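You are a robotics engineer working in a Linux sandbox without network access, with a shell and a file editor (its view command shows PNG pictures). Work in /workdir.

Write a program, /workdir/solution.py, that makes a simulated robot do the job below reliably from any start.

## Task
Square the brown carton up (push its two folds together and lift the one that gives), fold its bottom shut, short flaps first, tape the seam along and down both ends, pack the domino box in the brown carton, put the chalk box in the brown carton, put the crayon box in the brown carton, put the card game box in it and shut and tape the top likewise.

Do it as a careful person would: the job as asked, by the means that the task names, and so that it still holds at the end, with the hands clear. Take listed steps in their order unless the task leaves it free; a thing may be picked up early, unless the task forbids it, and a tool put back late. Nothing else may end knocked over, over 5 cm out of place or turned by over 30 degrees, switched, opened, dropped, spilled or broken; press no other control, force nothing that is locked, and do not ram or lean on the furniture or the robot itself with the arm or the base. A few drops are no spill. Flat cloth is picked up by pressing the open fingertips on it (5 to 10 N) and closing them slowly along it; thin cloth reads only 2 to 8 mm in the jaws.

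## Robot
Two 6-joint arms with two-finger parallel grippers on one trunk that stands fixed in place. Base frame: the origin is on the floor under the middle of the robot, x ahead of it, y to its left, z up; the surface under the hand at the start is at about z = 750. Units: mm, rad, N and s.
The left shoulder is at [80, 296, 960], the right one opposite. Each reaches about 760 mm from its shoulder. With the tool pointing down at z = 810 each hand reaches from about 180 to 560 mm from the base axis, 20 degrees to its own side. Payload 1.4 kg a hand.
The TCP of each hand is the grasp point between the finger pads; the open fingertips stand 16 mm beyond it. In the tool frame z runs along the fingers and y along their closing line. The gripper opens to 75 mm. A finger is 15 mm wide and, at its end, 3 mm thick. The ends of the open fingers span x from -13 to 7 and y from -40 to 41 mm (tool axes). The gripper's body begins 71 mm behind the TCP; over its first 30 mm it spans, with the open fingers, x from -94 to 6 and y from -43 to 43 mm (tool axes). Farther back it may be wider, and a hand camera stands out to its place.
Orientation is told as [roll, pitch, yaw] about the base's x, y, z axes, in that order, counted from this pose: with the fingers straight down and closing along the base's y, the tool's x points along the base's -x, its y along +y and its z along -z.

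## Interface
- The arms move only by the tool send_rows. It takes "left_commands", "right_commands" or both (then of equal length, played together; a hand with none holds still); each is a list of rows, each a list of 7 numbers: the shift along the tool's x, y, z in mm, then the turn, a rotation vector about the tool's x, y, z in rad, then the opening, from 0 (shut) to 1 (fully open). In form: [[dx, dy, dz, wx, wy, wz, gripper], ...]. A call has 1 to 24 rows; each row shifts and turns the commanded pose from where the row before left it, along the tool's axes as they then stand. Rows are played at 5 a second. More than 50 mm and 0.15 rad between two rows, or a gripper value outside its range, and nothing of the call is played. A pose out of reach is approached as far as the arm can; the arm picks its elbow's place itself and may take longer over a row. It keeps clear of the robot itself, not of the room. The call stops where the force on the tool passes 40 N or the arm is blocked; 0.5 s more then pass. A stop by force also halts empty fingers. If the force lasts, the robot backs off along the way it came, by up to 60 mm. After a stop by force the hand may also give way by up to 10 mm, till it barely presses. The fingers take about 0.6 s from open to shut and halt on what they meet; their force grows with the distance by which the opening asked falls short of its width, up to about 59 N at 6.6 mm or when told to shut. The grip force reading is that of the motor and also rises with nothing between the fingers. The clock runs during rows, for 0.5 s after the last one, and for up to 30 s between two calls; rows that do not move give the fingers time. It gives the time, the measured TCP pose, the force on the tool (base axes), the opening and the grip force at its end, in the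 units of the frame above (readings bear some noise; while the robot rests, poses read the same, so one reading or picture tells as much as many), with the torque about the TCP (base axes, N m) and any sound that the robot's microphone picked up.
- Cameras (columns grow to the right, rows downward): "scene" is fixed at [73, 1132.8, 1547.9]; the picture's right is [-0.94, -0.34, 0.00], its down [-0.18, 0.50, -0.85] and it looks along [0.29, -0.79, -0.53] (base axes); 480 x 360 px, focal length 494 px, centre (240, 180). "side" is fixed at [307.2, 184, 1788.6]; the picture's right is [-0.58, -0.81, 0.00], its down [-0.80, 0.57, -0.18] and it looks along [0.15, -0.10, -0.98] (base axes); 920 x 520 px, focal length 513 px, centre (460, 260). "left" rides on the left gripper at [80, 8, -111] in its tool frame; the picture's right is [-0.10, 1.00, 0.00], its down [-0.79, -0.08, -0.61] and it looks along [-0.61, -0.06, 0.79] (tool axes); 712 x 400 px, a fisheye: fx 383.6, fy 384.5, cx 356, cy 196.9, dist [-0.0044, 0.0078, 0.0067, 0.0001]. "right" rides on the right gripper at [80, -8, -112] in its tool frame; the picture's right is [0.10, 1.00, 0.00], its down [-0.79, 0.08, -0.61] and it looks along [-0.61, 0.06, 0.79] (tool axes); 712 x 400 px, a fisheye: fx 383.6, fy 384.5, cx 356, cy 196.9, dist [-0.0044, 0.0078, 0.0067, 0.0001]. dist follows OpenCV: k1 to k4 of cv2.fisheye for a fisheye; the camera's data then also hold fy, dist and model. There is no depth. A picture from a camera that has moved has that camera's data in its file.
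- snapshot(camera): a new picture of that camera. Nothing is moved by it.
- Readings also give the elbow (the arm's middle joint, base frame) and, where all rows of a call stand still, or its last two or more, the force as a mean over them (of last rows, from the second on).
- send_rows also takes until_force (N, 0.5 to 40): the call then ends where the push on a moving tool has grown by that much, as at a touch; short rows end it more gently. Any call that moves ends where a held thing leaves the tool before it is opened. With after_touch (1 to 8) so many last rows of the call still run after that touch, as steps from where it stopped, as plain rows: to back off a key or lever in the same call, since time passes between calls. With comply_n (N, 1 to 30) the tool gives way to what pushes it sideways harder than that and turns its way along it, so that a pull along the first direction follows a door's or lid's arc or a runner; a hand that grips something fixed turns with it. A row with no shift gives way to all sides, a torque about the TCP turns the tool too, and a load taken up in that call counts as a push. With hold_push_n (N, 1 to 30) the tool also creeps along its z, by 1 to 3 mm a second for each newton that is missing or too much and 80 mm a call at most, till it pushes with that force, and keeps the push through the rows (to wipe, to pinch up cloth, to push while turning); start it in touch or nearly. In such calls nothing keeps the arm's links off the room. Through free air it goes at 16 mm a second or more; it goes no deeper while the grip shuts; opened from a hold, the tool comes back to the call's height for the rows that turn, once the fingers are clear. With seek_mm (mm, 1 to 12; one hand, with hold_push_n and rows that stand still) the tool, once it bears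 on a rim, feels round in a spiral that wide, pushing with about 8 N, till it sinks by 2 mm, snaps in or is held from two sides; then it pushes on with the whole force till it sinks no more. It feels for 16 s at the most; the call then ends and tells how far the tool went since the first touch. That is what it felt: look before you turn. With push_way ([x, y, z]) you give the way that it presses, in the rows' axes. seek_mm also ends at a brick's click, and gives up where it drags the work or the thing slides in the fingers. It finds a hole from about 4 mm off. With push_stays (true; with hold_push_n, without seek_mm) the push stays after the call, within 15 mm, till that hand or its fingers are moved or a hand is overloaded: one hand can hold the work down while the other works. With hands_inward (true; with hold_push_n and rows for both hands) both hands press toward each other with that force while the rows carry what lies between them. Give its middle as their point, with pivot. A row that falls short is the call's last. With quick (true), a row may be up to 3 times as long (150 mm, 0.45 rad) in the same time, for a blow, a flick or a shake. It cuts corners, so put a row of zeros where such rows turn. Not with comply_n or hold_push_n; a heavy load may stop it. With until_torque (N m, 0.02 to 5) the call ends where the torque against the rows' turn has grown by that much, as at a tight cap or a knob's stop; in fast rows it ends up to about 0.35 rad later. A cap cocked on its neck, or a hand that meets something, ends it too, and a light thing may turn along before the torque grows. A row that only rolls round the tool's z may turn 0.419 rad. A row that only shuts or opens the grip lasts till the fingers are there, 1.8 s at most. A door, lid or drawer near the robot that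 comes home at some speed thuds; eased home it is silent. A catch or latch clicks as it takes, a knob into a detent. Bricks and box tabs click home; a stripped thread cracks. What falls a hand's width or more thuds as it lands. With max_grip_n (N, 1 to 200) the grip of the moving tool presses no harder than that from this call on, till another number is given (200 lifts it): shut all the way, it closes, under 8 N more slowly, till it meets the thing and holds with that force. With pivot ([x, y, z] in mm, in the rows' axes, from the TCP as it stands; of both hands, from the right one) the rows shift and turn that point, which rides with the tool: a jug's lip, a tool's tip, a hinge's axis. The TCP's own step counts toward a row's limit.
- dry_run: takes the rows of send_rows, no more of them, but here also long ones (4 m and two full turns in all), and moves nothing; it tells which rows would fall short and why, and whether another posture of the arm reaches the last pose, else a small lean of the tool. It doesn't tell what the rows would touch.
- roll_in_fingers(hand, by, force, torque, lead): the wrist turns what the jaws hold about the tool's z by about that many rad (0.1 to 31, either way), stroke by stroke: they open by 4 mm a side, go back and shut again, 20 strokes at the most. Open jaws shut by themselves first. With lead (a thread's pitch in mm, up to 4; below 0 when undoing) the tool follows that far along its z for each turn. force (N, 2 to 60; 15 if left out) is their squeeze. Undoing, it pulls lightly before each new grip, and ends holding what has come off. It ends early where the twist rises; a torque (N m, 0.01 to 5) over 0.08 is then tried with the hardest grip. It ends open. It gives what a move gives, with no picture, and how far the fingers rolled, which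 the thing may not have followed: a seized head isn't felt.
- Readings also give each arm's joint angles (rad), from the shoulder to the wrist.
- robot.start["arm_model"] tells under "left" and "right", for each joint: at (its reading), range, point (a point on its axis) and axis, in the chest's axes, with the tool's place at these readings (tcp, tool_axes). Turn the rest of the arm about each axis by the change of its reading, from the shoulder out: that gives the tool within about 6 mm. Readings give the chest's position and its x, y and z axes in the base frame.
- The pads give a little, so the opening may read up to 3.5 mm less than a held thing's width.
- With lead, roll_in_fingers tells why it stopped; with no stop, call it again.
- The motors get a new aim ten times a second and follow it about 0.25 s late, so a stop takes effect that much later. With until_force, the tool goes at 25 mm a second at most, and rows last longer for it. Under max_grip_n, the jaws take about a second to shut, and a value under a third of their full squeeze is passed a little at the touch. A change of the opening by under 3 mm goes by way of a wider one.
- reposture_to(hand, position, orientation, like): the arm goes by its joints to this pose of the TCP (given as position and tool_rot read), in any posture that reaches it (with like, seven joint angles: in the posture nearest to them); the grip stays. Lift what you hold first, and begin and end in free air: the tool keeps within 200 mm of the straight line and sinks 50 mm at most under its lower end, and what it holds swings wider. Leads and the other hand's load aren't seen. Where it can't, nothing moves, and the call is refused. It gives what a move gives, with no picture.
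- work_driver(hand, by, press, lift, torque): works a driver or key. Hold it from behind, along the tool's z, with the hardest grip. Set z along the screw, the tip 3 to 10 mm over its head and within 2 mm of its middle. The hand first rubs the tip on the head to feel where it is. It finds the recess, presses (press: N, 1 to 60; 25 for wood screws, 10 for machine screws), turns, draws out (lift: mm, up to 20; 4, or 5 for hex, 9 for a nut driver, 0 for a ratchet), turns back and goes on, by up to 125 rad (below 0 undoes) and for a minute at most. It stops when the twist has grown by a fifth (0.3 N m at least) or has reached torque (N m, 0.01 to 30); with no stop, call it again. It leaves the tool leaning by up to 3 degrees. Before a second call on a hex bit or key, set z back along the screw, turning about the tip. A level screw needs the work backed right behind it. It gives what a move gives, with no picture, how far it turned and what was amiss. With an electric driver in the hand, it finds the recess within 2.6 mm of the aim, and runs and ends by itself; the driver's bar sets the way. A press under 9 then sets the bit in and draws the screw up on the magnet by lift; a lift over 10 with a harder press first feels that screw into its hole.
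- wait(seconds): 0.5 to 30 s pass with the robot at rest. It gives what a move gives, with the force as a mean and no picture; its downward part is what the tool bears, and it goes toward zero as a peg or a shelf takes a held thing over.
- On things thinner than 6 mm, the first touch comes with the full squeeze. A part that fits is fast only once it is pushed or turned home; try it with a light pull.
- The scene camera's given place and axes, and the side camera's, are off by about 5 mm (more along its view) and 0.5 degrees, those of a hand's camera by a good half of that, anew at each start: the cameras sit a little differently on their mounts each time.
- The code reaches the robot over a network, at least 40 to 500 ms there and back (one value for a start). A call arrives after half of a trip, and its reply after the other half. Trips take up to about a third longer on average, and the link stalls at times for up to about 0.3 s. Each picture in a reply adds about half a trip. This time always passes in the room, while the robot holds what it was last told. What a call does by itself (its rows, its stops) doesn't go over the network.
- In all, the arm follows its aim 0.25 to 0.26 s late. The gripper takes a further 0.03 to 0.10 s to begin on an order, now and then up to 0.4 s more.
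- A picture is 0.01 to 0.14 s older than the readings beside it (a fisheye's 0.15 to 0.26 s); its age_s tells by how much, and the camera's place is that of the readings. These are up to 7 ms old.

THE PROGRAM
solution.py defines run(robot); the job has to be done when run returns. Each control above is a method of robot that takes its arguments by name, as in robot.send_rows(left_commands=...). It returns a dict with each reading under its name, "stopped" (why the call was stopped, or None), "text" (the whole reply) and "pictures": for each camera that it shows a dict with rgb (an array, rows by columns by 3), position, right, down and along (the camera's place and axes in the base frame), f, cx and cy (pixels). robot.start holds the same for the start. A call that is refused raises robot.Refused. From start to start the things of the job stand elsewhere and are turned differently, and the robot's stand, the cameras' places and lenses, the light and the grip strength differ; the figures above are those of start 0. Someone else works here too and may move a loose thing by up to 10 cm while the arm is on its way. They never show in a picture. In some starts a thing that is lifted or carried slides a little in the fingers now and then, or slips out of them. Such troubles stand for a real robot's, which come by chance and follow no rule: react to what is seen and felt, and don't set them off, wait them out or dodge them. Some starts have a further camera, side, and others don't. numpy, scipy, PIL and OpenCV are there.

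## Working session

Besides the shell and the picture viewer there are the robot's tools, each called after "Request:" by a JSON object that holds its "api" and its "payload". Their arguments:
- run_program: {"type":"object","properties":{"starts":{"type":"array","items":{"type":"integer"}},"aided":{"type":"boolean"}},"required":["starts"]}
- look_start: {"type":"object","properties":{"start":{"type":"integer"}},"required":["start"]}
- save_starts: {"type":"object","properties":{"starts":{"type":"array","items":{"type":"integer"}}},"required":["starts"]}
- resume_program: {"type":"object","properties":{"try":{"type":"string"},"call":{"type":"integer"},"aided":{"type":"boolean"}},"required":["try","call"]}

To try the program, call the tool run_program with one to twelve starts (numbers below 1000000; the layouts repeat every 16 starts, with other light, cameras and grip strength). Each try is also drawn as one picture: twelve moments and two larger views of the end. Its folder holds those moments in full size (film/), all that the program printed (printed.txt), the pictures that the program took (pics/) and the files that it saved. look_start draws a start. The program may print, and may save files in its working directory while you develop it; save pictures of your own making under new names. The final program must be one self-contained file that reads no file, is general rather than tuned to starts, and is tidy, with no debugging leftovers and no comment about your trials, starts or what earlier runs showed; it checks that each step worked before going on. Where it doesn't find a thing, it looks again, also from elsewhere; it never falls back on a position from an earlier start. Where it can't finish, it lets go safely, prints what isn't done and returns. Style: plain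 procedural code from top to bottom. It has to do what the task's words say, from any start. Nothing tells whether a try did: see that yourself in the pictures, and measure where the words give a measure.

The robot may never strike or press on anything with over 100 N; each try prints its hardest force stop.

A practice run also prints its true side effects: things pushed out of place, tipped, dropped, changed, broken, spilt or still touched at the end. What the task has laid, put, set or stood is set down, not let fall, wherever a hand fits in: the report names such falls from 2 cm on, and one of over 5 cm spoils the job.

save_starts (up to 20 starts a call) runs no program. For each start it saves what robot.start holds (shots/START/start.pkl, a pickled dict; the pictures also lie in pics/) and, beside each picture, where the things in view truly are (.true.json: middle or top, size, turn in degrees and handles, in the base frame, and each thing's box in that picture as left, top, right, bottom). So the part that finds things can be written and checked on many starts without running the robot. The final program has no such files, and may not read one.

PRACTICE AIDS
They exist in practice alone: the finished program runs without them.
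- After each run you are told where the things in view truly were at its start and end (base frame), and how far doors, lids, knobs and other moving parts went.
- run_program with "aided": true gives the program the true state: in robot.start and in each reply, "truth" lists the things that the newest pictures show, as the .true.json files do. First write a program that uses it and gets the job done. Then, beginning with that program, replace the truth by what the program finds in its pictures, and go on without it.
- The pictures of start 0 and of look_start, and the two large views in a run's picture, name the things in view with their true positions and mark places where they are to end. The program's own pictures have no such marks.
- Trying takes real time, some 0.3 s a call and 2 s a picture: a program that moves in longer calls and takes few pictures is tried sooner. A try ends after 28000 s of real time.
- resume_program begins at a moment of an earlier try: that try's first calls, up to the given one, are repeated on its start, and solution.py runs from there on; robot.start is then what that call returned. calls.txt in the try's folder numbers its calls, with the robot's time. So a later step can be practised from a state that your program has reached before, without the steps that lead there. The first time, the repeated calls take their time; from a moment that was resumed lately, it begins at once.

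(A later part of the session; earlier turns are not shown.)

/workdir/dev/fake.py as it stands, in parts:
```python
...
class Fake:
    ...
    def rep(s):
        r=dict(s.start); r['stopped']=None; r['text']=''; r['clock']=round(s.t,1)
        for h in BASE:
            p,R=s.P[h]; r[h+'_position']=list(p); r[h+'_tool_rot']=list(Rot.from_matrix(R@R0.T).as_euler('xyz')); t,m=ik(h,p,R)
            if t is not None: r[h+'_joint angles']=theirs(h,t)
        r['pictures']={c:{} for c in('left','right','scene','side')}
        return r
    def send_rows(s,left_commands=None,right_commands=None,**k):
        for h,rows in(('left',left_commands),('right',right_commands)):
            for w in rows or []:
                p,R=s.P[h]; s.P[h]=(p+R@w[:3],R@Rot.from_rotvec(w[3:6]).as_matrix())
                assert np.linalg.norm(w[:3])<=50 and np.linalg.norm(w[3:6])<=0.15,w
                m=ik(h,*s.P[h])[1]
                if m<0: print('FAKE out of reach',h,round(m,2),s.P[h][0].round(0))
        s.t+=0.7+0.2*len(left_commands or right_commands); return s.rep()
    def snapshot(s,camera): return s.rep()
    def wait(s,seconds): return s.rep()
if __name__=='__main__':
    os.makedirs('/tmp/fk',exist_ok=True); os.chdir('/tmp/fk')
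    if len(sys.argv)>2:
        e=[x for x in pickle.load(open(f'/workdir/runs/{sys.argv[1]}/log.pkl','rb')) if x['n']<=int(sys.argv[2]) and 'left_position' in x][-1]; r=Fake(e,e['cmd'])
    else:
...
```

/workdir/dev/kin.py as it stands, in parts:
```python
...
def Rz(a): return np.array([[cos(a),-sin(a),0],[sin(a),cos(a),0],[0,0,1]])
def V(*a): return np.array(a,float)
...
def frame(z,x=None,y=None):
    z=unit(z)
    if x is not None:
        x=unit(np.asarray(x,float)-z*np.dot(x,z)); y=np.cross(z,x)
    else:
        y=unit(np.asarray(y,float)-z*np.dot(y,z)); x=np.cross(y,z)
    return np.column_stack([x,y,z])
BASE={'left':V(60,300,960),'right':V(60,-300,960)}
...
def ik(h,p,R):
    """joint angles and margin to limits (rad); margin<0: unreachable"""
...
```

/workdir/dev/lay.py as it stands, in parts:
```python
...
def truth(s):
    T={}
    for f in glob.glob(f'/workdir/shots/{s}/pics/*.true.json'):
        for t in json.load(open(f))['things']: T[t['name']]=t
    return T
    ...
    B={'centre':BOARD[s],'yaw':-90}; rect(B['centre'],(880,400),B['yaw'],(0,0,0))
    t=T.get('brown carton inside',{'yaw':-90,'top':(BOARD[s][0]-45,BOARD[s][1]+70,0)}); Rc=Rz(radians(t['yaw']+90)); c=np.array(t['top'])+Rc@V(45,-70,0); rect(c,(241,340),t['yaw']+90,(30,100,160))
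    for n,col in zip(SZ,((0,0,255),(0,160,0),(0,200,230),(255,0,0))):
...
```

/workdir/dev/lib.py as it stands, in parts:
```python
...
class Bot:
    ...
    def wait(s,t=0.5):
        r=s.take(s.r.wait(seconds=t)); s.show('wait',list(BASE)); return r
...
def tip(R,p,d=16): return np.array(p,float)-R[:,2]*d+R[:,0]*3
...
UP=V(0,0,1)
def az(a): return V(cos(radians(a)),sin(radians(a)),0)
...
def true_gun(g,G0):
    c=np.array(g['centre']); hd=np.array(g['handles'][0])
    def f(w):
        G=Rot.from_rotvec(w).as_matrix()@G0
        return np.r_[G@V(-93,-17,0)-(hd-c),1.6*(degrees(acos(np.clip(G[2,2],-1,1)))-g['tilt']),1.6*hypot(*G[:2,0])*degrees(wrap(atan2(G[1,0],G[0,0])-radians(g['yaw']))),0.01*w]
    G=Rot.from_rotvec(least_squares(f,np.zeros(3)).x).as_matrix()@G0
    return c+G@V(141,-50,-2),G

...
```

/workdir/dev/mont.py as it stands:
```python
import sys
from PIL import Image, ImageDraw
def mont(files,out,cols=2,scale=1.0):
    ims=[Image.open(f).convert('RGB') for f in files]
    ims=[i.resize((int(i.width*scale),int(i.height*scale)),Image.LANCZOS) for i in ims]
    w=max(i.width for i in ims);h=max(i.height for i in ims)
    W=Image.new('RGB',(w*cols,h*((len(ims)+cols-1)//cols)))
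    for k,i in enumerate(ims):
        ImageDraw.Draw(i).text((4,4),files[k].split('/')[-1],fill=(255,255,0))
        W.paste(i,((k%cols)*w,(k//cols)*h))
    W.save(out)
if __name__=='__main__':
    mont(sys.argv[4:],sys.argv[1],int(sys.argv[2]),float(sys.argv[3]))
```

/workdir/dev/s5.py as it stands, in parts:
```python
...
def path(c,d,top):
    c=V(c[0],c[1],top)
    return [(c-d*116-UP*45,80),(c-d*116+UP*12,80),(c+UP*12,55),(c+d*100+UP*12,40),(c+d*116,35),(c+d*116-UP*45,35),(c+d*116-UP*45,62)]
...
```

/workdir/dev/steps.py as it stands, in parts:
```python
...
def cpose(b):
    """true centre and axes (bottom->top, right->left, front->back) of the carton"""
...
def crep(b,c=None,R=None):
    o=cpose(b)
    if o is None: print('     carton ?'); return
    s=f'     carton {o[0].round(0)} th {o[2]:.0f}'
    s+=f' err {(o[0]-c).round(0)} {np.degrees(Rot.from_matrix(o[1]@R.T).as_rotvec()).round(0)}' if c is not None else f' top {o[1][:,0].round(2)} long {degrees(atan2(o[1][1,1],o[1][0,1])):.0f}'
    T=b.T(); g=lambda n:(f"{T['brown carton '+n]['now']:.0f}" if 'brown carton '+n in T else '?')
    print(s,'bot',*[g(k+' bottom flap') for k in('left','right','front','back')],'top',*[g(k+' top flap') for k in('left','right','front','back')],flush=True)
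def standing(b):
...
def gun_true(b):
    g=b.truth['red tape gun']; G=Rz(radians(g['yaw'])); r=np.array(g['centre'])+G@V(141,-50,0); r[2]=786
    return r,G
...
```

View /workdir/v/a.png

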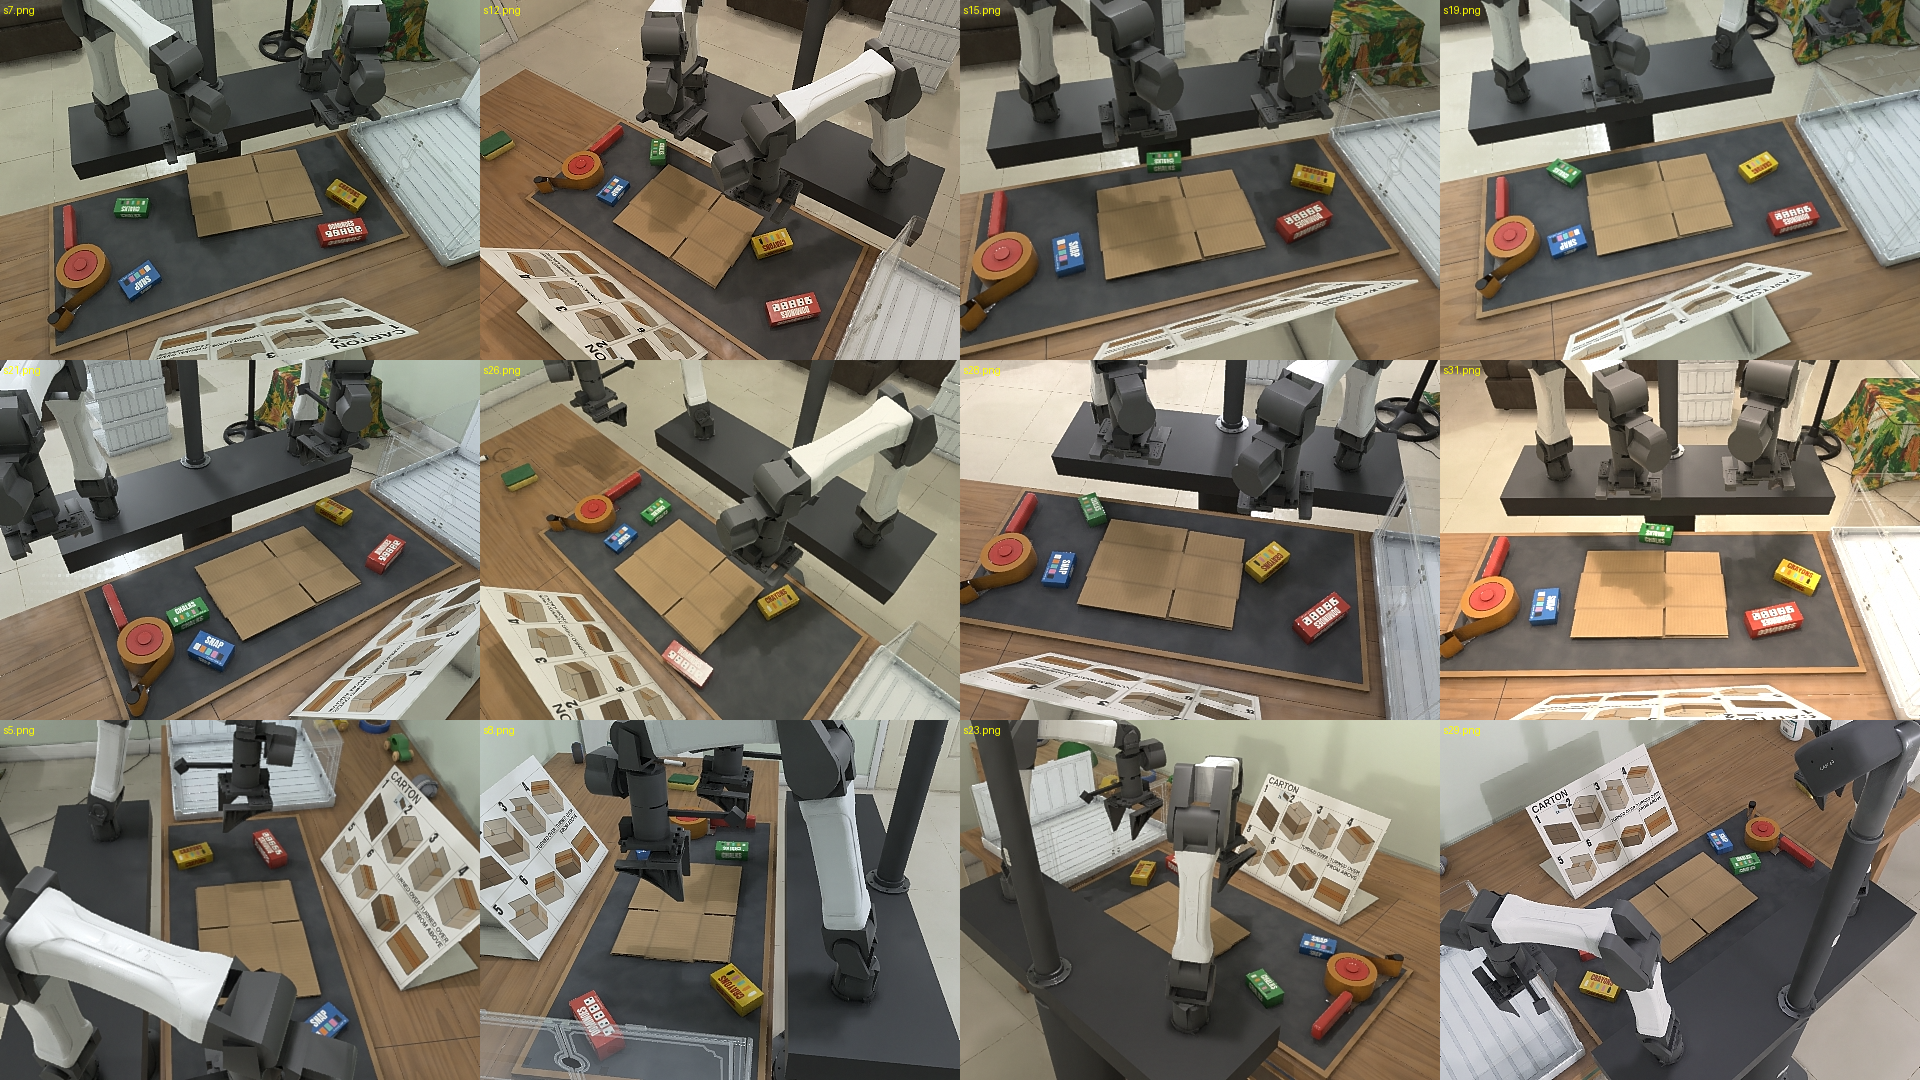

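```bash
cd /workdir; ls runs/*/pics/*left.png | awk -F/ '{print $2}' | uniq -c | tr '\n' ' '; cp shots/5/pics/000_left.png /tmp/a1.png; cp shots/13/pics/000_right.png /tmp/a2.png; python3 - <<'E'
import glob,pickle
fs=[f for f in sorted(glob.glob('/workdir/runs/*/pics/*left.png')+glob.glob('/workdir/runs/*/pics/*right.png')) if '/000_' not in f]
print(len(fs),fs[-30:])
E
```

```text
      1 002_start0       3 003_start10       1 004_start14       1 005_start14       1 006_start14       3 007_start14       1 008_start14       1 008_start3       1 012_start14       2 013_start14       2 014_start14       2 015_start14       2 016_start14       3 018_start14       1 019_start14       1 024_start14       1 026_start14       1 027_start14       1 028_start14 34 ['/workdir/runs/003_start10/pics/005_right.png', '/workdir/runs/003_start10/pics/008_right.png', '/workdir/runs/003_start10/pics/012_right.png', '/workdir/runs/003_start10/pics/016_right.png', '/workdir/runs/003_start10/pics/019_right.png', '/workdir/runs/003_start10/pics/025_left.png', '/workdir/runs/003_start10/pics/027_left.png', '/workdir/runs/003_start10/pics/028_right.png', '/workdir/runs/004_start14/pics/009_right.png', '/workdir/runs/004_start14/pics/017_right.png', '/workdir/runs/007_start14/pics/002_left.png', '/workdir/runs/007_start14/pics/003_right.png', '/workdir/runs/007_start14/pics/008_left.png', '/workdir/runs/007_start14/pics/009_right.png', '/workdir/runs/012_start14/pics/015_right.png', '/workdir/runs/013_start14/pics/027_left.png', '/workdir/runs/013_start14/pics/036_left.png', '/workdir/runs/014_start14/pics/033_left.png', '/workdir/runs/014_start14/pics/038_left.png', '/workdir/runs/015_start14/pics/036_left.png', '/workdir/runs/015_start14/pics/038_left.png', '/workdir/runs/016_start14/pics/039_left.png',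 '/workdir/runs/016_start14/pics/041_left.png', '/workdir/runs/018_start14/pics/053_left.png', '/workdir/runs/018_start14/pics/061_left.png', '/workdir/runs/018_start14/pics/070_left.png', '/workdir/runs/024_start14/pics/055_left.png', '/workdir/runs/026_start14/pics/097_left.png', '/workdir/runs/027_start14/pics/093_left.png', '/workdir/runs/028_start14/pics/093_left.png']
```

```bash
cd /workdir; python3 dev/mont.py v/a.png 3 0.85 /tmp/a1.png /tmp/a2.png runs/018_start14/pics/070_left.png runs/024_start14/pics/055_left.png runs/026_start14/pics/097_left.png runs/028_start14/pics/093_left.png
```

```text
(no output)
```

View /workdir/v/a.png

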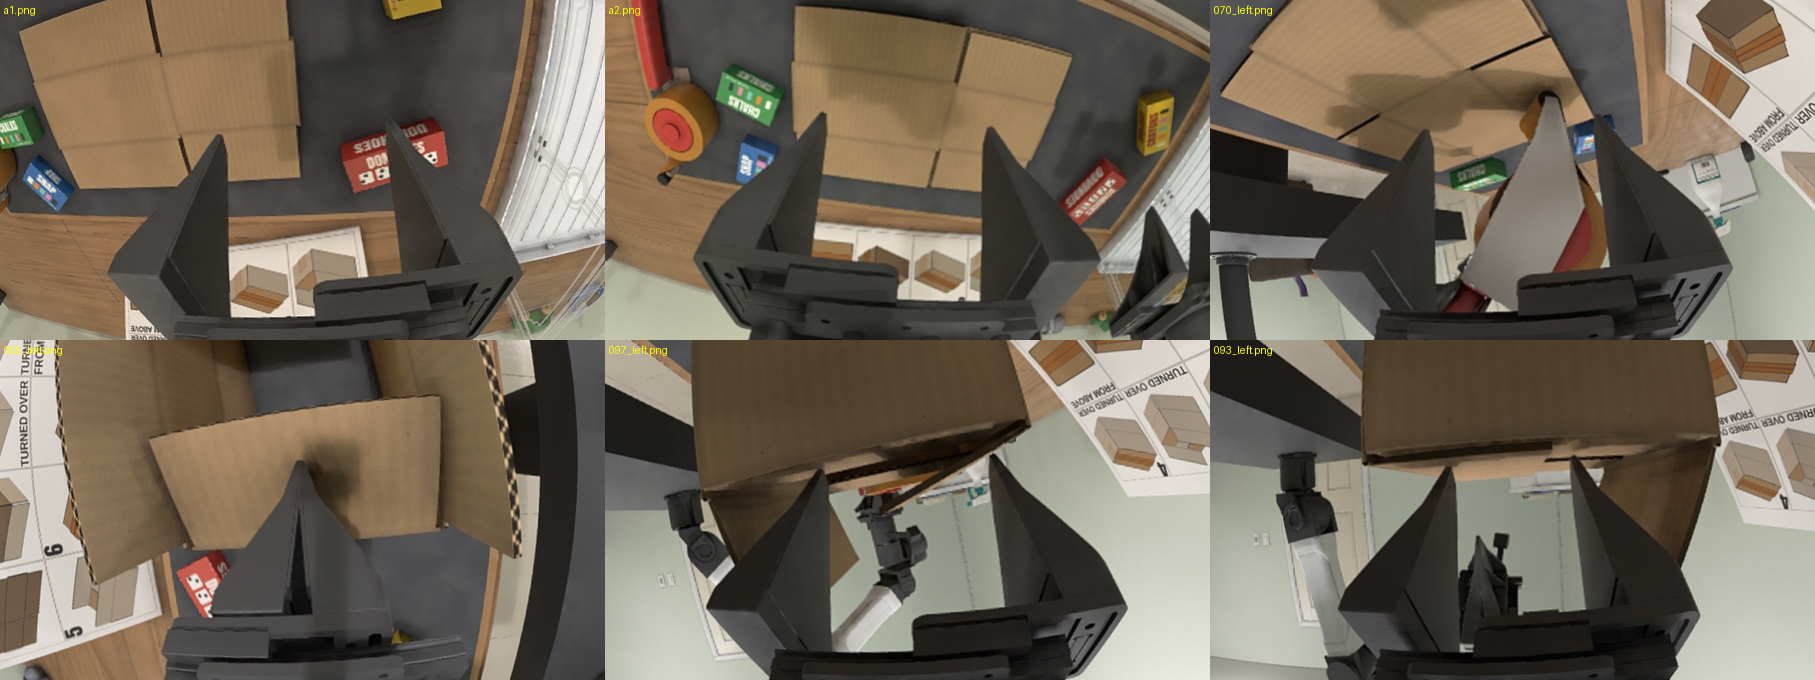

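```bash
cd /workdir/dev; cat > hand.py <<'E'
from lib import *
BOXES=[((-94,-43,-101),(6,43,-71)),((-78,-32,-240),(-14,32,-101)),((-18,-11,-135),(98,11,-105)),((-50,-14,-71),(7,14,-30)),((-94,-20,-71),(7,20,-55))]
def pts():
    P=[]
    for lo,hi in BOXES:
        g=[np.linspace(a,b,max(2,int((b-a)/22)+1)) for a,b in zip(lo,hi)]
        P+=[(x,y,z) for x in g[0] for y in g[1] for z in g[2]]
    return np.array(P)
HP=pts()
def dbox(Q,lo,hi):
    d=np.maximum(np.array(lo)-Q,Q-np.array(hi)); return (np.linalg.norm(np.maximum(d,0),axis=1)+np.minimum(d.max(1),0)).min()
def hh(a,b):
    Q=(a[0]+HP@a[1].T-b[0])@b[1]; return min(dbox(Q,*B) for B in BOXES)
def poke(tipp,d,lean,roll):
    R=frame(d*sin(radians(lean))-UP*cos(radians(lean)),x=-d-UP*0.5*(lean>5))@Rz(radians(roll)); return tip(R,tipp),R
E
cat > s13.py <<'E'
from hand import *
import itertools
for a in(128,135):
  e=az(a); w=np.cross(e,UP); A=np.column_stack([e,w,UP]); cands={}
  for h,s in(('left',1),('right',-1)):
    L=[]
    for lean,sk,roll,off in itertools.product((0,10,20,30,40),(-60,-30,0,30,60),range(0,360,30),(-25,0,25)):
        if lean==0 and sk: continue
        mm=9;cl=99;P=[]
        for phi in(90,140):
            q=V(s*(101.7-55*sin(radians(phi))),off,55*cos(radians(phi))+2)
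            for c in(V(385,0,927),V(395,50,858),V(370,-25,858)):
                p,R=poke(c+A@q,Rz(radians(sk))@(-s*e),lean,roll); mm=min(mm,ik(h,p,R)[1])
            Q=(p+HP@R.T-c)@A; P.append((p,R))
            cl=min(cl,dbox(Q,(-100,70,-90),(100,74,74)),dbox(Q,(-100,-74,-90),(100,-70,74)),dbox(Q,(s*102-2,-70,-90),(s*102+2,70,2)))
        if mm>0.15 and cl>12: L.append((mm,cl,(lean,sk,roll,off),P))
    cands[h]=L; print(a,h,len(L))
  out=[]
  for l in cands['left']:
    for r in cands['right']:
        d=min(hh(x,y) for x,y in zip(l[3],r[3])); d=min(d,min(hh(y,x) for x,y in zip(l[3],r[3]))) if d>10 else d
        out.append((round(min(d/2,l[1],r[1],l[0]*70,r[0]*70),1),round(d),l[2],round(l[0],2),round(l[1]),r[2],round(r[0],2),round(r[1])))
  for o in sorted(out,reverse=True)[:8]: print([float(x) if not isinstance(x,tuple) else x for x in o])
E
python3 s13.py
```

```text
128 left 7
128 right 3
[-4.9, -10.0, (20, 60, 60, 25), 0.49, 16.0, (20, -60, 300, 25), 0.44, 16.0]
[-5.2, -10.0, (20, 60, 60, 25), 0.49, 16.0, (10, -30, 330, 0), 0.26, 17.0]
[-5.9, -12.0, (10, 0, 0, 0), 0.4, 16.0, (10, -30, 330, 0), 0.26, 17.0]
[-6.3, -13.0, (10, 30, 30, 0), 0.39, 17.0, (10, -30, 330, 0), 0.26, 17.0]
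[-6.8, -14.0, (10, 0, 0, 0), 0.4, 16.0, (20, -60, 300, 25), 0.44, 16.0]
[-7.1, -14.0, (10, 30, 30, 0), 0.39, 17.0, (20, -60, 300, 25), 0.44, 16.0]
[-7.5, -15.0, (20, -60, 300, -25), 0.33, 16.0, (10, -30, 330, 0), 0.26, 17.0]
[-7.5, -15.0, (10, -30, 330, 0), 0.34, 17.0, (10, -30, 330, 0), 0.26, 17.0]
135 left 7
135 right 3
[-4.9, -10.0, (20, 60, 60, 25), 0.43, 16.0, (20, -60, 300, 25), 0.31, 16.0]
[-5.2, -10.0, (20, 60, 60, 25), 0.43, 16.0, (10, -30, 330, 0), 0.22, 17.0]
[-5.9, -12.0, (10, 0, 0, 0), 0.41, 16.0, (10, -30, 330, 0), 0.22, 17.0]
[-6.3, -13.0, (10, 30, 30, 0), 0.38, 17.0, (10, -30, 330, 0), 0.22, 17.0]
[-6.8, -14.0, (10, 0, 0, 0), 0.41, 16.0, (20, -60, 300, 25), 0.31, 16.0]
[-7.1, -14.0, (10, 30, 30, 0), 0.38, 17.0, (20, -60, 300, 25), 0.31, 16.0]
[-7.5, -15.0, (20, -60, 300, -25), 0.4, 16.0, (10, -30, 330, 0), 0.22, 17.0]
[-7.5, -15.0, (10, -30, 330, 0), 0.36, 17.0, (10, -30, 330, 0), 0.22, 17.0]
```

```bash
mkdir -p /workdir/src; cd /workdir/src; cat > a_motion.py <<'E'
"""Squares up a flat carton, tapes its bottom, packs four boxes in it and tapes its top.

Lengths are in mm, forces in N and angles in degrees, apart from joint angles (rad).
An aim is (position, axes, opening, force): a pose of a hand and the force it is to exert there.
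"""
from math import acos, asin, atan2, cos, degrees, hypot, pi, radians, sin

import cv2
import numpy as np
from scipy.spatial.transform import Rotation

ZERO = np.zeros(3)
UP = np.array([0., 0., 1.])
HANDS = ('left', 'right')
SIDE = {'left': 1, 'right': -1}

ARM_BASE = {'left': np.array([60., 300., 960.]), 'right': np.array([60., -300., 960.])}
JOINT_LOW = np.array([-2.58, -1.536, 0.035, -1.536, -1.536, -2.059])
JOINT_HIGH = np.array([2.58, 2.059, 3.054, 1.536, 1.536, 2.059])
JOINT_STIFFNESS = np.array([80., 80., 80., 10., 10., 10.])
WRIST_TO_TCP = np.array([44., 0., 166.3])
HAND_OUTLINE = np.array([(x, y, z) for x in (-94, -44, 6) for y in (-43, 43) for z in (-71, -101)]
                        + [(40, 0, -117), (98, 0, -122), (82, 0, -103), (-80, 0, -170), (-10, 0, -170)], float)

BOARD_TOP = 759.
BOARD_SIZE = (400., 880.)
LENGTH, WIDTH, HEIGHT, FLAP = 203.4, 143.4, 94., 70.
BOTTOM_UP_Z, UPRIGHT_Z = BOARD_TOP + 121, BOARD_TOP + 52.3
WORK_HEADING = 140.
BOXES = {'domino box': (115., 46., 36.), 'chalk box': (85., 45., 30.),
         'crayon box': (95., 50., 28.), 'card game box': (82., 54., 24.)}

GUN_HUB = np.array([-110., 57.5, 0.])
GUN_HANDLE = np.array([-195., 32., -3.])
GUN_LYING_Z = BOARD_TOP + 27

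arms = {}
world = {}


class Trouble(Exception):
    """A step could not be carried through."""


# ---------------------------------------------------------------- geometry

def vec(*parts):
    return np.array(parts, float)


def unit(v):
    return v / np.linalg.norm(v)


def flat(v):
    return vec(v[0], v[1], 0)


def bearing(v):
    return degrees(atan2(v[1], v[0]))


def heading(angle):
    return vec(cos(radians(angle)), sin(radians(angle)), 0)


def wrapped(angle, period=360.):
    return (angle + period / 2) % period - period / 2


def about_x(angle):
    c, s = cos(radians(angle)), sin(radians(angle))
    return np.array([[1, 0, 0], [0, c, -s], [0, s, c]])


def about_y(angle):
    c, s = cos(radians(angle)), sin(radians(angle))
    return np.array([[c, 0, s], [0, 1, 0], [-s, 0, c]])


def about_z(angle):
    c, s = cos(radians(angle)), sin(radians(angle))
    return np.array([[c, -s, 0], [s, c, 0], [0, 0, 1]])


def about(axis, angle):
    return Rotation.from_rotvec(axis * radians(angle)).as_matrix()


def turn_between(a, b):
    return Rotation.from_matrix(a.T @ b).as_rotvec()


def blend(a, b, share):
    return a @ Rotation.from_rotvec(turn_between(a, b) * share).as_matrix()


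def axes(z, x):
    z = unit(z)
    x = unit(x - z * (x @ z))
    return np.column_stack([x, np.cross(z, x), z])


def leaning(way, lean):
    """Tool axes that point down and by lean toward way, with the camera on the low side."""
    return axes(way * sin(radians(lean)) - UP * cos(radians(lean)), -way - UP * 0.5)


def fingertip(point, tool, opening=0., force=ZERO, edge=-3.):
    """The aim that puts the fingers' ends, at x = edge, on a point."""
    return point - tool @ vec(edge, 0, 16), tool, opening, force


def shifted(aim, shift):
    return aim[0] + shift, aim[1], aim[2], ZERO


def backed(aim, distance):
    return shifted(aim, -aim[1][:, 2] * distance)


# ---------------------------------------------------------------- arm model

def arm_chain(hand, joints):
    """Pose of the tool, and each joint's axis and a point on it."""
    j = np.degrees(joints)
    turret = about_z(j[0])
    shoulder = ARM_BASE[hand] + turret[:, 0] * 20
    elbow = shoulder + (turret @ about_y(j[1]))[:, 2] * 264
    fore = elbow + turret @ about_y(j[1] + j[2]) @ vec(-60, 0, 245)
    pitched = turret @ about_y(j[1] + j[2] + j[3])
    wrist = fore + pitched[:, 2] * 74
    tool = pitched @ about_x(j[4]) @ about_z(j[5])
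    hinges = [(UP, ARM_BASE[hand]), (turret[:, 1], shoulder), (turret[:, 1], elbow), (turret[:, 1], fore),
              (pitched[:, 0], wrist), (tool[:, 2], wrist)]
    return wrist + tool @ WRIST_TO_TCP, tool, hinges


def arm_joints(hand, position, tool):
    """Joint angles for a pose and their margin to the limits; below 0 it is out of reach."""
    wrist = position - tool @ WRIST_TO_TCP - ARM_BASE[hand]
    local = about_z(-bearing(wrist)) @ tool
    sway = -asin(min(1., max(-1., local[1, 2])))
    pitch = atan2(local[0, 2], local[2, 2])
    rest = (about_y(degrees(pitch)) @ about_x(degrees(sway))).T @ local
    out, high = hypot(wrist[0], wrist[1]) - 20 - 74 * sin(pitch), wrist[2] - 74 * cos(pitch)
    upper, fore = 264., hypot(245, 60)
    stretch = (out ** 2 + high ** 2 - upper ** 2 - fore ** 2) / (2 * upper * fore)
    bend = acos(min(1., max(-1., stretch)))
    shoulder = atan2(out, high) - atan2(fore * sin(bend), upper + fore * cos(bend))
    elbow = bend + atan2(60, 245)
    joints = vec(radians(bearing(wrist)), shoulder, elbow, wrapped(pitch - shoulder - elbow, 2 * pi), sway,
                 atan2(rest[1, 0], rest[0, 0]))
    return joints, min((joints - JOINT_LOW).min(), (JOINT_HIGH - joints).min(), bend - 0.15 - max(0., stretch - 1))


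def margin(hand, aim):
    return arm_joints(hand, aim[0], aim[1])[1]


def within_reach(hand, aim, axis=None):
    """The aim, tilted outward about the fingers' ends by as little as the arm needs."""
    tip = aim[0] + aim[1][:, 2] * 16
    if axis is None:
        axis = np.cross(unit(flat(tip - ARM_BASE[hand])), UP)
    for tilt in range(0, 60, 3):
        tool = about(axis, tilt) @ aim[1]
        tilted = (tip - tool[:, 2] * 16, tool, aim[2], aim[3])
        if margin(hand, tilted) > 0.2:
            return tilted
    return aim


def sprung_pose(hand, aim):
    """The pose to command so that the soft joints give the aim's force and carry the hand's load."""
    position, tool, _, force = aim
    load = arms['load'][hand]
    if load is None and not force.any():
        return position, tool
    torque = ZERO
    if load is not None:
        weight, centre, contact = load
        torque = np.cross(tool @ centre, UP * weight) + np.cross(tool @ contact, force)
        force = force + UP * weight
    joints = arm_joints(hand, position, tool)[0]
    efforts = [axis @ (np.cross(position - point, force) + torque) / 1000 for axis, point in arm_chain(hand, joints)[2]]
    return arm_chain(hand, joints + np.array(efforts) / JOINT_STIFFNESS)[:2]


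# ---------------------------------------------------------------- moving

def pose(hand):
    reply = arms['reply']
    tool = Rotation.from_euler('xyz', reply[hand + '_tool_rot']).as_matrix() @ np.diag([-1., 1., -1.])
    return np.array(reply[hand + '_position'], float), tool


def tip_position(hand):
    position, tool = pose(hand)
    return position + tool @ vec(-3, 0, 16)


def jaw_width(hand):
    return arms['reply'][hand + '_gripper_width']


def take_reply(reply):
    arms['reply'] = reply
    arms['heard'] += ' '.join(line for line in reply['text'].split('\n') if line.startswith('heard'))


def accept_pose(hand, opening):
    arms['sent'][hand] = pose(hand)
    arms['aim'][hand] = (*pose(hand), opening, ZERO)


def move(step=30., rest=0, turn=0.12, grip_force=None, **ways):
    """Lead the named hands together through their lists of aims, in rows of at most step mm."""
    rows = {hand: [arms['aim'][hand]] for hand in ways}
    for leg in range(max(len(way) for way in ways.values())):
        spans = {hand: (rows[hand][-1], way[min(leg, len(way) - 1)]) for hand, way in ways.items()}
        count = 1
        for hand, (a, b) in spans.items():
            start, end = sprung_pose(hand, a), sprung_pose(hand, b)
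            count = max(count, int(np.linalg.norm(end[0] - start[0]) / step + 0.999),
                        int(np.linalg.norm(turn_between(start[1], end[1])) / turn + 0.999))
        for hand, (a, b) in spans.items():
            opening = a[2] if b[2] is None else b[2]
            rows[hand] += [(a[0] + (b[0] - a[0]) * k, blend(a[1], b[1], k), opening, a[3] + (b[3] - a[3]) * k)
                           for k in np.arange(1, count + 1) / count]
    for hand in ways:
        rows[hand] = rows[hand][1:] + [rows[hand][-1]] * rest
        if min(margin(hand, aim) for aim in rows[hand]) < -0.12:
            raise Trouble(f'the {hand} hand cannot reach')
    commands = {hand: rows_to_commands(hand, rows[hand]) for hand in ways}
    for first in range(0, len(next(iter(rows.values()))), 24):
        call = {hand + '_commands': [command for command, _ in commands[hand][first:first + 24]] for hand in ways}
        if grip_force:
            call['max_grip_n'] = grip_force
        for hand in ways:
            arms['aim'][hand] = rows[hand][first:first + 24][-1]
            arms['sent'][hand] = commands[hand][first:first + 24][-1][1]
        take_reply(arms['robot'].send_rows(**call))
        if arms['reply']['stopped']:
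            for hand in ways:
                accept_pose(hand, arms['aim'][hand][2])
            raise Trouble(arms['reply']['stopped'])


def rows_to_commands(hand, rows):
    commands = []
    position, tool = arms['sent'][hand]
    for aim in rows:
        target = sprung_pose(hand, aim)
        shift, turn = tool.T @ (target[0] - position), turn_between(tool, target[1])
        shift *= min(1., 49.5 / (np.linalg.norm(shift) + 1e-9))
        turn *= min(1., 0.149 / (np.linalg.norm(turn) + 1e-9))
        position, tool = position + tool @ shift, tool @ Rotation.from_rotvec(turn).as_matrix()
        commands.append(([*map(float, shift), *map(float, turn), float(aim[2])], (position, tool)))
    return commands


def joint_way(hand, start, end, count):
    a, b = arm_joints(hand, *start[:2])[0], arm_joints(hand, *end[:2])[0]
    return [(*arm_chain(hand, a + (b - a) * k)[:2], end[2], ZERO) for k in np.arange(1, count + 1) / count]


def swing(**goals):
    """Take the named hands to their aims by the joints, through free air."""
    count = 1
    for hand, goal in goals.items():
        if margin(hand, goal) < 0:
            raise Trouble(f'the {hand} hand cannot reach')
        start = arms['aim'][hand]
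        spread = np.abs(arm_joints(hand, *goal[:2])[0] - arm_joints(hand, *start[:2])[0])
        count = max(count, int(max(np.linalg.norm(spread[1:]) / 0.135, spread[0] / 0.085)) + 1)
    move(step=48, turn=0.147, **{hand: joint_way(hand, arms['aim'][hand], goal, count) for hand, goal in goals.items()})


def settle(hand, aim, slack=2.):
    """Work off the joints' friction until the hand stands at the aim; gives the offset that it took."""
    offset = arms['aim'][hand][0] - aim[0]
    for _ in range(3):
        error = aim[0] - pose(hand)[0]
        if np.linalg.norm(error) < slack or np.linalg.norm(offset + error) > 20:
            break
        offset = offset + error
        move(**{hand: [shifted(aim, offset)]})
    return offset


def set_jaws(hand, opening, force=None):
    position, tool, _, push = arms['aim'][hand]
    move(rest=1, grip_force=force, **{hand: [(position, tool, opening, push)]})


def dwell(seconds):
    take_reply(arms['robot'].wait(seconds=seconds))


def watch_aim(hand, spot):
    """A raised pose, clear of the work, from which the hand's camera overlooks a spot."""
    joints = vec(radians(bearing(spot - ARM_BASE[hand])), -0.15, 1.4, 1.45, 0, 0)
    return (*arm_chain(hand, joints)[:2], 1., ZERO)


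def withdraw(*hands):
    swing(**{hand: watch_aim(hand, world['spot']) for hand in hands})
E
cd /workdir/dev; python3 - <<'E'
import sys; sys.path.insert(0,'../src')
import a_motion as M, numpy as np, kin
t=np.array([-.5,.2,1.4,1.1,.3,.5]); p,R,_=M.arm_chain('left',t); print(p,kin.fk('left',t)[0],M.arm_joints('left',p,R))
for h in M.HANDS:
    a=M.watch_aim(h,M.vec(385,0,0)); print(a[0],a[1][:,2],a[0]+a[1]@[80,0,-111])
E
```

```text
[ 385.17707614   89.31823171 1038.8860072 ] [ 385.17707614   89.31823171 1038.8860072 ] (array([-0.5,  0.2,  1.4,  1.1,  0.3,  0.5]), np.float64(0.4360000000000004))
[ 248.88154434  125.64780522 1119.17537007] [ 0.31404021 -0.28988327 -0.90407214] [ 160.87785531  206.88197972 1185.33698741]
[ 248.88154434 -125.64780522 1119.17537007] [ 0.31404021  0.28988327 -0.90407214] [ 160.87785531 -206.88197972 1185.33698741]
```

```bash
cd /workdir/src; cat > c_steps.py <<'E'
# ---------------------------------------------------------------- loose boxes

def outline(centre, yaw, size, spacing=15.):
    xs = np.linspace(-size[0] / 2, size[0] / 2, int(size[0] / spacing) + 2)
    ys = np.linspace(-size[1] / 2, size[1] / 2, int(size[1] / spacing) + 2)
    return flat(centre) + np.array([(x, y, 0) for x in xs for y in ys]) @ about_z(yaw).T


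def gap(points, area):
    """How far the nearest of the points lies outside a rectangle (centre, yaw, size)."""
    centre, yaw, size = area
    beyond = np.abs((points - centre) @ about_z(yaw))[:, :2] - np.array(size[:2]) / 2
    return (np.linalg.norm(np.maximum(beyond, 0), axis=1) + np.minimum(beyond.max(axis=1), 0)).min()


def on_board(points):
    centre, yaw = world['board']
    return (np.array(BOARD_SIZE) / 2 - np.abs((points - centre) @ about_z(yaw))[:, :2]).min()


def box_areas(but=None):
    return [(*world['boxes'][name], BOXES[name]) for name in world['boxes'] if name != but]


def gun_areas(hub, yaw):
    turn = about_z(yaw)
    return [(hub, yaw, (112, 112)), (hub + turn @ vec(80, -42, 0), yaw - 25, (95, 55)),
            (hub + turn @ vec(-115, -25, 0), yaw, (135, 30))]


def work_areas():
    return [(world['spot'], WORK_HEADING, (290, 230)), (world['spot'], WORK_HEADING, (350, 110))]


def box_tool(yaw, pitch=0., tilt=0.):
    """Tool axes over a box, with the camera toward yaw and lowered by pitch."""
    return about_z(yaw) @ about_x(tilt) @ about_y(pitch) @ np.diag([1., -1., -1.])


def box_grip(name, centre, yaw, pitch, tilt, along):
    return (flat(centre) + heading(yaw) * along + UP * (BOARD_TOP + BOXES[name][2] - 2),
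            box_tool(yaw, pitch, tilt), 1., ZERO)


def grip_room(name, aim):
    """Free room round the open hand at a box."""
    tips = aim[0] + np.array([(x, y, 0) for x in (-30, 7) for y in (-44, 44)]) @ aim[1].T
    room = min(gap(tips, area) for area in box_areas(name) + gun_areas(*world['gun']))
    if world['carton'] is not None:
        room = min(room, gap(np.vstack([aim[0] + HAND_OUTLINE @ aim[1].T, tips]), (*world['carton'], (LENGTH, WIDTH))) - 12)
    return room


def choose_grip(name, along, hands=HANDS):
    """The hand and attitude (yaw, pitch, tilt) that take a box most squarely, or None."""
    centre, yaw = world['boxes'][name]
    choices = []
    for hand in hands:
        for way in (yaw, yaw + 180):
            for pitch in (0, 8, -8, 16):
                for tilt in (0, 6, -6, 12, -12):
                    aim = box_grip(name, centre, way, pitch, tilt, along)
                    if margin(hand, aim) > 0.12 and grip_room(name, aim) > 0:
                        cost = abs(pitch) + 2 * abs(tilt) + np.linalg.norm(flat(centre - ARM_BASE[hand])) / 10
                        choices.append((cost - 10 * min(margin(hand, aim), 0.4), hand, (way, pitch, tilt)))
    return min(choices)[1:] if choices else None


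def hover(hand, aim, height):
    return within_reach(hand, shifted(aim, UP * height))


def approach(hand, aim, height):
    """Swing to above an aim by way of a point high over it."""
    swing(**{hand: hover(hand, aim, max(height, 1010 - aim[0][2]))})
    move(step=45, rest=1, **{hand: [hover(hand, aim, height)]})


def lift_away(hand):
    aim = arms['aim'][hand]
    move(step=45, **{hand: [hover(hand, aim, 70), hover(hand, aim, max(70, 1010 - aim[0][2]))]})


def drag_box(name):
    """Draw a box that cannot be gripped where it lies toward one of the arms."""
    centre, yaw = world['boxes'][name]
    points = outline(centre, yaw, BOXES[name])
    others = box_areas(name) + gun_areas(*world['gun'])
    if world['carton'] is not None:
        others.append((*world['carton'], (LENGTH + 20, WIDTH + 20)))
    choices = []
    for hand in HANDS:
        distance = np.linalg.norm(flat(centre - ARM_BASE[hand]))
        for skew in (0, 20, -20, 40, -40, 60, -60):
            way = heading(bearing(ARM_BASE[hand] - centre) + skew)
            travel = max(60., distance - 490)
            behind = flat(centre) + way * (((points - centre) @ way).min() - 20) + UP * (BOARD_TOP + 8)
            tool = leaning(-way, 12)
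            start = within_reach(hand, fingertip(behind, tool, 0.45))
            end = within_reach(hand, fingertip(behind + way * (travel + 20), tool, 0.45))
            room = min(gap(points + way * travel * k, area) for area in others for k in (0.5, 1))
            room = min(room, on_board(flat(centre)[None] + way * travel) - 30)
            if min(margin(hand, start), margin(hand, end)) > 0.1:
                choices.append((distance + abs(skew) - 5 * min(room, 15), hand, start, end))
    if not choices:
        raise Trouble(f'the {name} is out of reach')
    _, hand, start, end = min(choices, key=lambda choice: choice[0])
    approach(hand, start, 70)
    move(step=15, **{hand: [start]})
    move(step=12, rest=1, **{hand: [end]})
    lift_away(hand)
    withdraw(hand)


def pick_box(name, along, hands=HANDS):
    """Grip a box at a distance along it from its middle and lift it; gives the hand and the grip's attitude."""
    for _ in range(6):
        find_box(name)
        choice = choose_grip(name, along, hands) or choose_grip(name, along)
        if choice is None:
            drag_box(name)
            continue
        hand, (way, pitch, tilt) = choice
        expected = world['boxes'][name][0]
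        approach(hand, box_grip(name, expected, way, pitch, tilt, along), 100)
        if see_box(name, hand) and np.linalg.norm(world['boxes'][name][0] - expected) < 30:
            centre, yaw = world['boxes'][name]
            way += wrapped(yaw - way, 180)
            aim = box_grip(name, centre, way, pitch, tilt, along)
            if margin(hand, aim) > 0:
                above = hover(hand, aim, 42)
                move(**{hand: [above]})
                move(step=15, rest=1, **{hand: [shifted(aim, flat(settle(hand, above)))]})
                set_jaws(hand, 0., BOX_GRIP)
                move(step=20, **{hand: [hover(hand, (*aim[:2], 0., ZERO), 55)]})
                if holds_box(name, hand):
                    return hand, (way, pitch, tilt)
                move(step=15, **{hand: [(*aim[:2], 0., ZERO)]} if jaw_width(hand) > 5 else {hand: [above]})
                set_jaws(hand, 1.)
        lift_away(hand)
        withdraw(hand)
    raise Trouble(f'the {name} could not be gripped')


def holds_box(name, hand):
    return -6 < jaw_width(hand) - BOXES[name][1] < 4


def move_box_clear(name, areas):
    """Set a box down on the nearest free place of the board outside the areas."""
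    hand, (way, pitch, _) = pick_box(name, 0.)
    start = world['boxes'][name][0]
    taken = areas + box_areas(name) + gun_areas(*world['gun'])
    choices = []
    for centre in outline(*world['board'], BOARD_SIZE, 25.):
        for yaw in (bearing(ARM_BASE[hand] - centre), way):
            points = outline(centre, yaw, BOXES[name], 30.)
            if on_board(points) > 5 and margin(hand, box_grip(name, centre, yaw, pitch, 0, 0)) > 0.2:
                room = min(gap(points, area) for area in taken)
                choices.append((np.linalg.norm(flat(centre - start)) - 15 * min(room, 25), tuple(centre), yaw))
    _, centre, yaw = min(choices)
    aim = (*box_grip(name, vec(*centre), yaw, pitch, 0, 0)[:2], 0., ZERO)
    if world['carton'] is None:
        swing(**{hand: hover(hand, aim, 75)})
    else:
        lift_away(hand)
        approach(hand, aim, 75)
    move(step=15, rest=1, **{hand: [shifted(aim, -UP * 2)]})
    set_jaws(hand, 1.)
    world['boxes'][name] = vec(*centre), yaw
    lift_away(hand)
    withdraw(hand)


def clear_areas(areas, also_taken=()):
    for name in list(world['boxes']):
        if min(gap(outline(*world['boxes'][name], BOXES[name]), area) for area in areas) < 0:
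            move_box_clear(name, areas + list(also_taken))


# ---------------------------------------------------------------- squaring up

def fold_areas():
    """Where the fingers come down beside the flat carton's two folds."""
    centre, yaw, _ = world['tube']
    turn = about_z(yaw)
    return [(centre + turn @ vec(20, 130, 0), yaw, (90, 60)), (centre + turn @ vec(20, -262, 0), yaw, (90, 44))]


def corner_offset(angle):
    """From the right-hand fold on the board to the corner that rises, in the lying carton's axes."""
    return vec(0, -140 * cos(radians(angle)), 140 * sin(radians(angle)))


def at_left_fold(turn, point, force=ZERO):
    tool = turn @ axes(vec(0, -0.63, -0.78), vec(-1, 0, 0))
    return within_reach('left', fingertip(point, tool, 0., turn @ force), -turn[:, 1])


def at_right_fold(turn, point, force=ZERO, risen=0.):
    tool = turn @ axes(vec(0.05 + 0.35 * risen, 0.105, -1), vec(-1, 0, 0))
    return within_reach('right', fingertip(point, tool, 0., turn @ force), -turn[:, 1])


def lying_folds():
    centre, yaw, _ = world['tube']
    turn = about_z(yaw)
    middle = flat(centre) + UP * BOARD_TOP
    return turn, middle + turn[:, 1] * 100, middle - turn[:, 1] * 100


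def open_tube():
    """Push the two folds together and lift the right one, which gives, until the walls stand."""
    for _ in range(3):
        turn, fold, hinge = lying_folds()
        across = turn[:, 1]
        swing(left=at_left_fold(turn, fold + across * 18 + UP * 110),
              right=at_right_fold(turn, hinge - across * 158 + UP * 110))
        if not see_tube(0.):
            raise Trouble('the flat carton is not where it was')
        if np.linalg.norm(lying_folds()[1] - fold) < 25:
            break
    turn, fold, hinge = lying_folds()
    across = turn[:, 1]
    corner = hinge - across * 140
    move(step=25, left=[at_left_fold(turn, fold + across * 18 + UP * z) for z in (50, 12)],
         right=[at_right_fold(turn, corner - across * 18 + UP * z) for z in (50, 12)])
    move(step=4, left=[at_left_fold(turn, fold + across * 18 - UP * 4)],
         right=[at_right_fold(turn, corner - across * 18 - UP * 3)])
    move(step=6, rest=1, left=[at_left_fold(turn, fold + across * 2 + UP * 3, vec(0, -3, -2))],
         right=[at_right_fold(turn, corner - across * 2 + UP * 4, vec(0, 3, 0))])
    fold = fold + across * ((tip_position('left') - fold) @ across)
    hinge = hinge + across * ((tip_position('right') - corner) @ across)
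    if abs((fold - hinge) @ across - 200) > 30:
        raise Trouble('the fingers missed the folds')
    move(step=12, rest=1, left=[at_left_fold(turn, fold + UP * 3, vec(0, -30, -2))],
         right=[at_right_fold(turn, hinge - across * 140 + UP * 4, vec(0, 30, 0))])
    slide = across * np.clip((world['spot'] + vec(0, 20, 0) - (fold + hinge) / 2) @ across, -130, 0)
    for stretch in (((3, 30),), ((9, 30),), ((15, 22), (22, 16)), ((30, 11), (45, 7), (60, 5), (75, 4), (90, 3))):
        left, right = [], []
        for angle, push in stretch:
            way = unit(vec(0, 200, 0) - corner_offset(angle))
            slid = slide * max(0, angle - 22) / 68
            left.append(at_left_fold(turn, fold + slid + UP * 3, vec(0, -push * way[1], -2)))
            right.append(at_right_fold(turn, hinge + slid + turn @ corner_offset(angle) + UP * (4 - angle / 8),
                                       way * push, min(1., angle / 70)))
        move(step=8 if stretch[0][0] < 10 else 14, rest=1, left=left, right=right)
    fold, hinge = fold + slide, hinge + slide
    move(step=16, rest=1, left=[at_left_fold(turn, fold + UP * 3, vec(0, 0, -2))],
         right=[at_right_fold(turn, hinge + turn @ corner_offset(angle) - UP * 8 - across * back, ZERO, 1.)
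                for angle, back in ((70, 0), (50, 5), (35, 15), (25, 30))])
    move(right=[hover('right', arms['aim']['right'], 70)])
    world['tube'] = (fold + hinge) / 2, world['tube'][1], 45.


def set_creases():
    """Fold the walls well past square, so that they stay square when they spring back."""
    turn, fold, hinge = lying_folds()
    across, sprung = turn[:, 1], world['tube'][2]
    tool = turn @ axes(vec(0.25, 0.58, -1), vec(-1, 0, 0))

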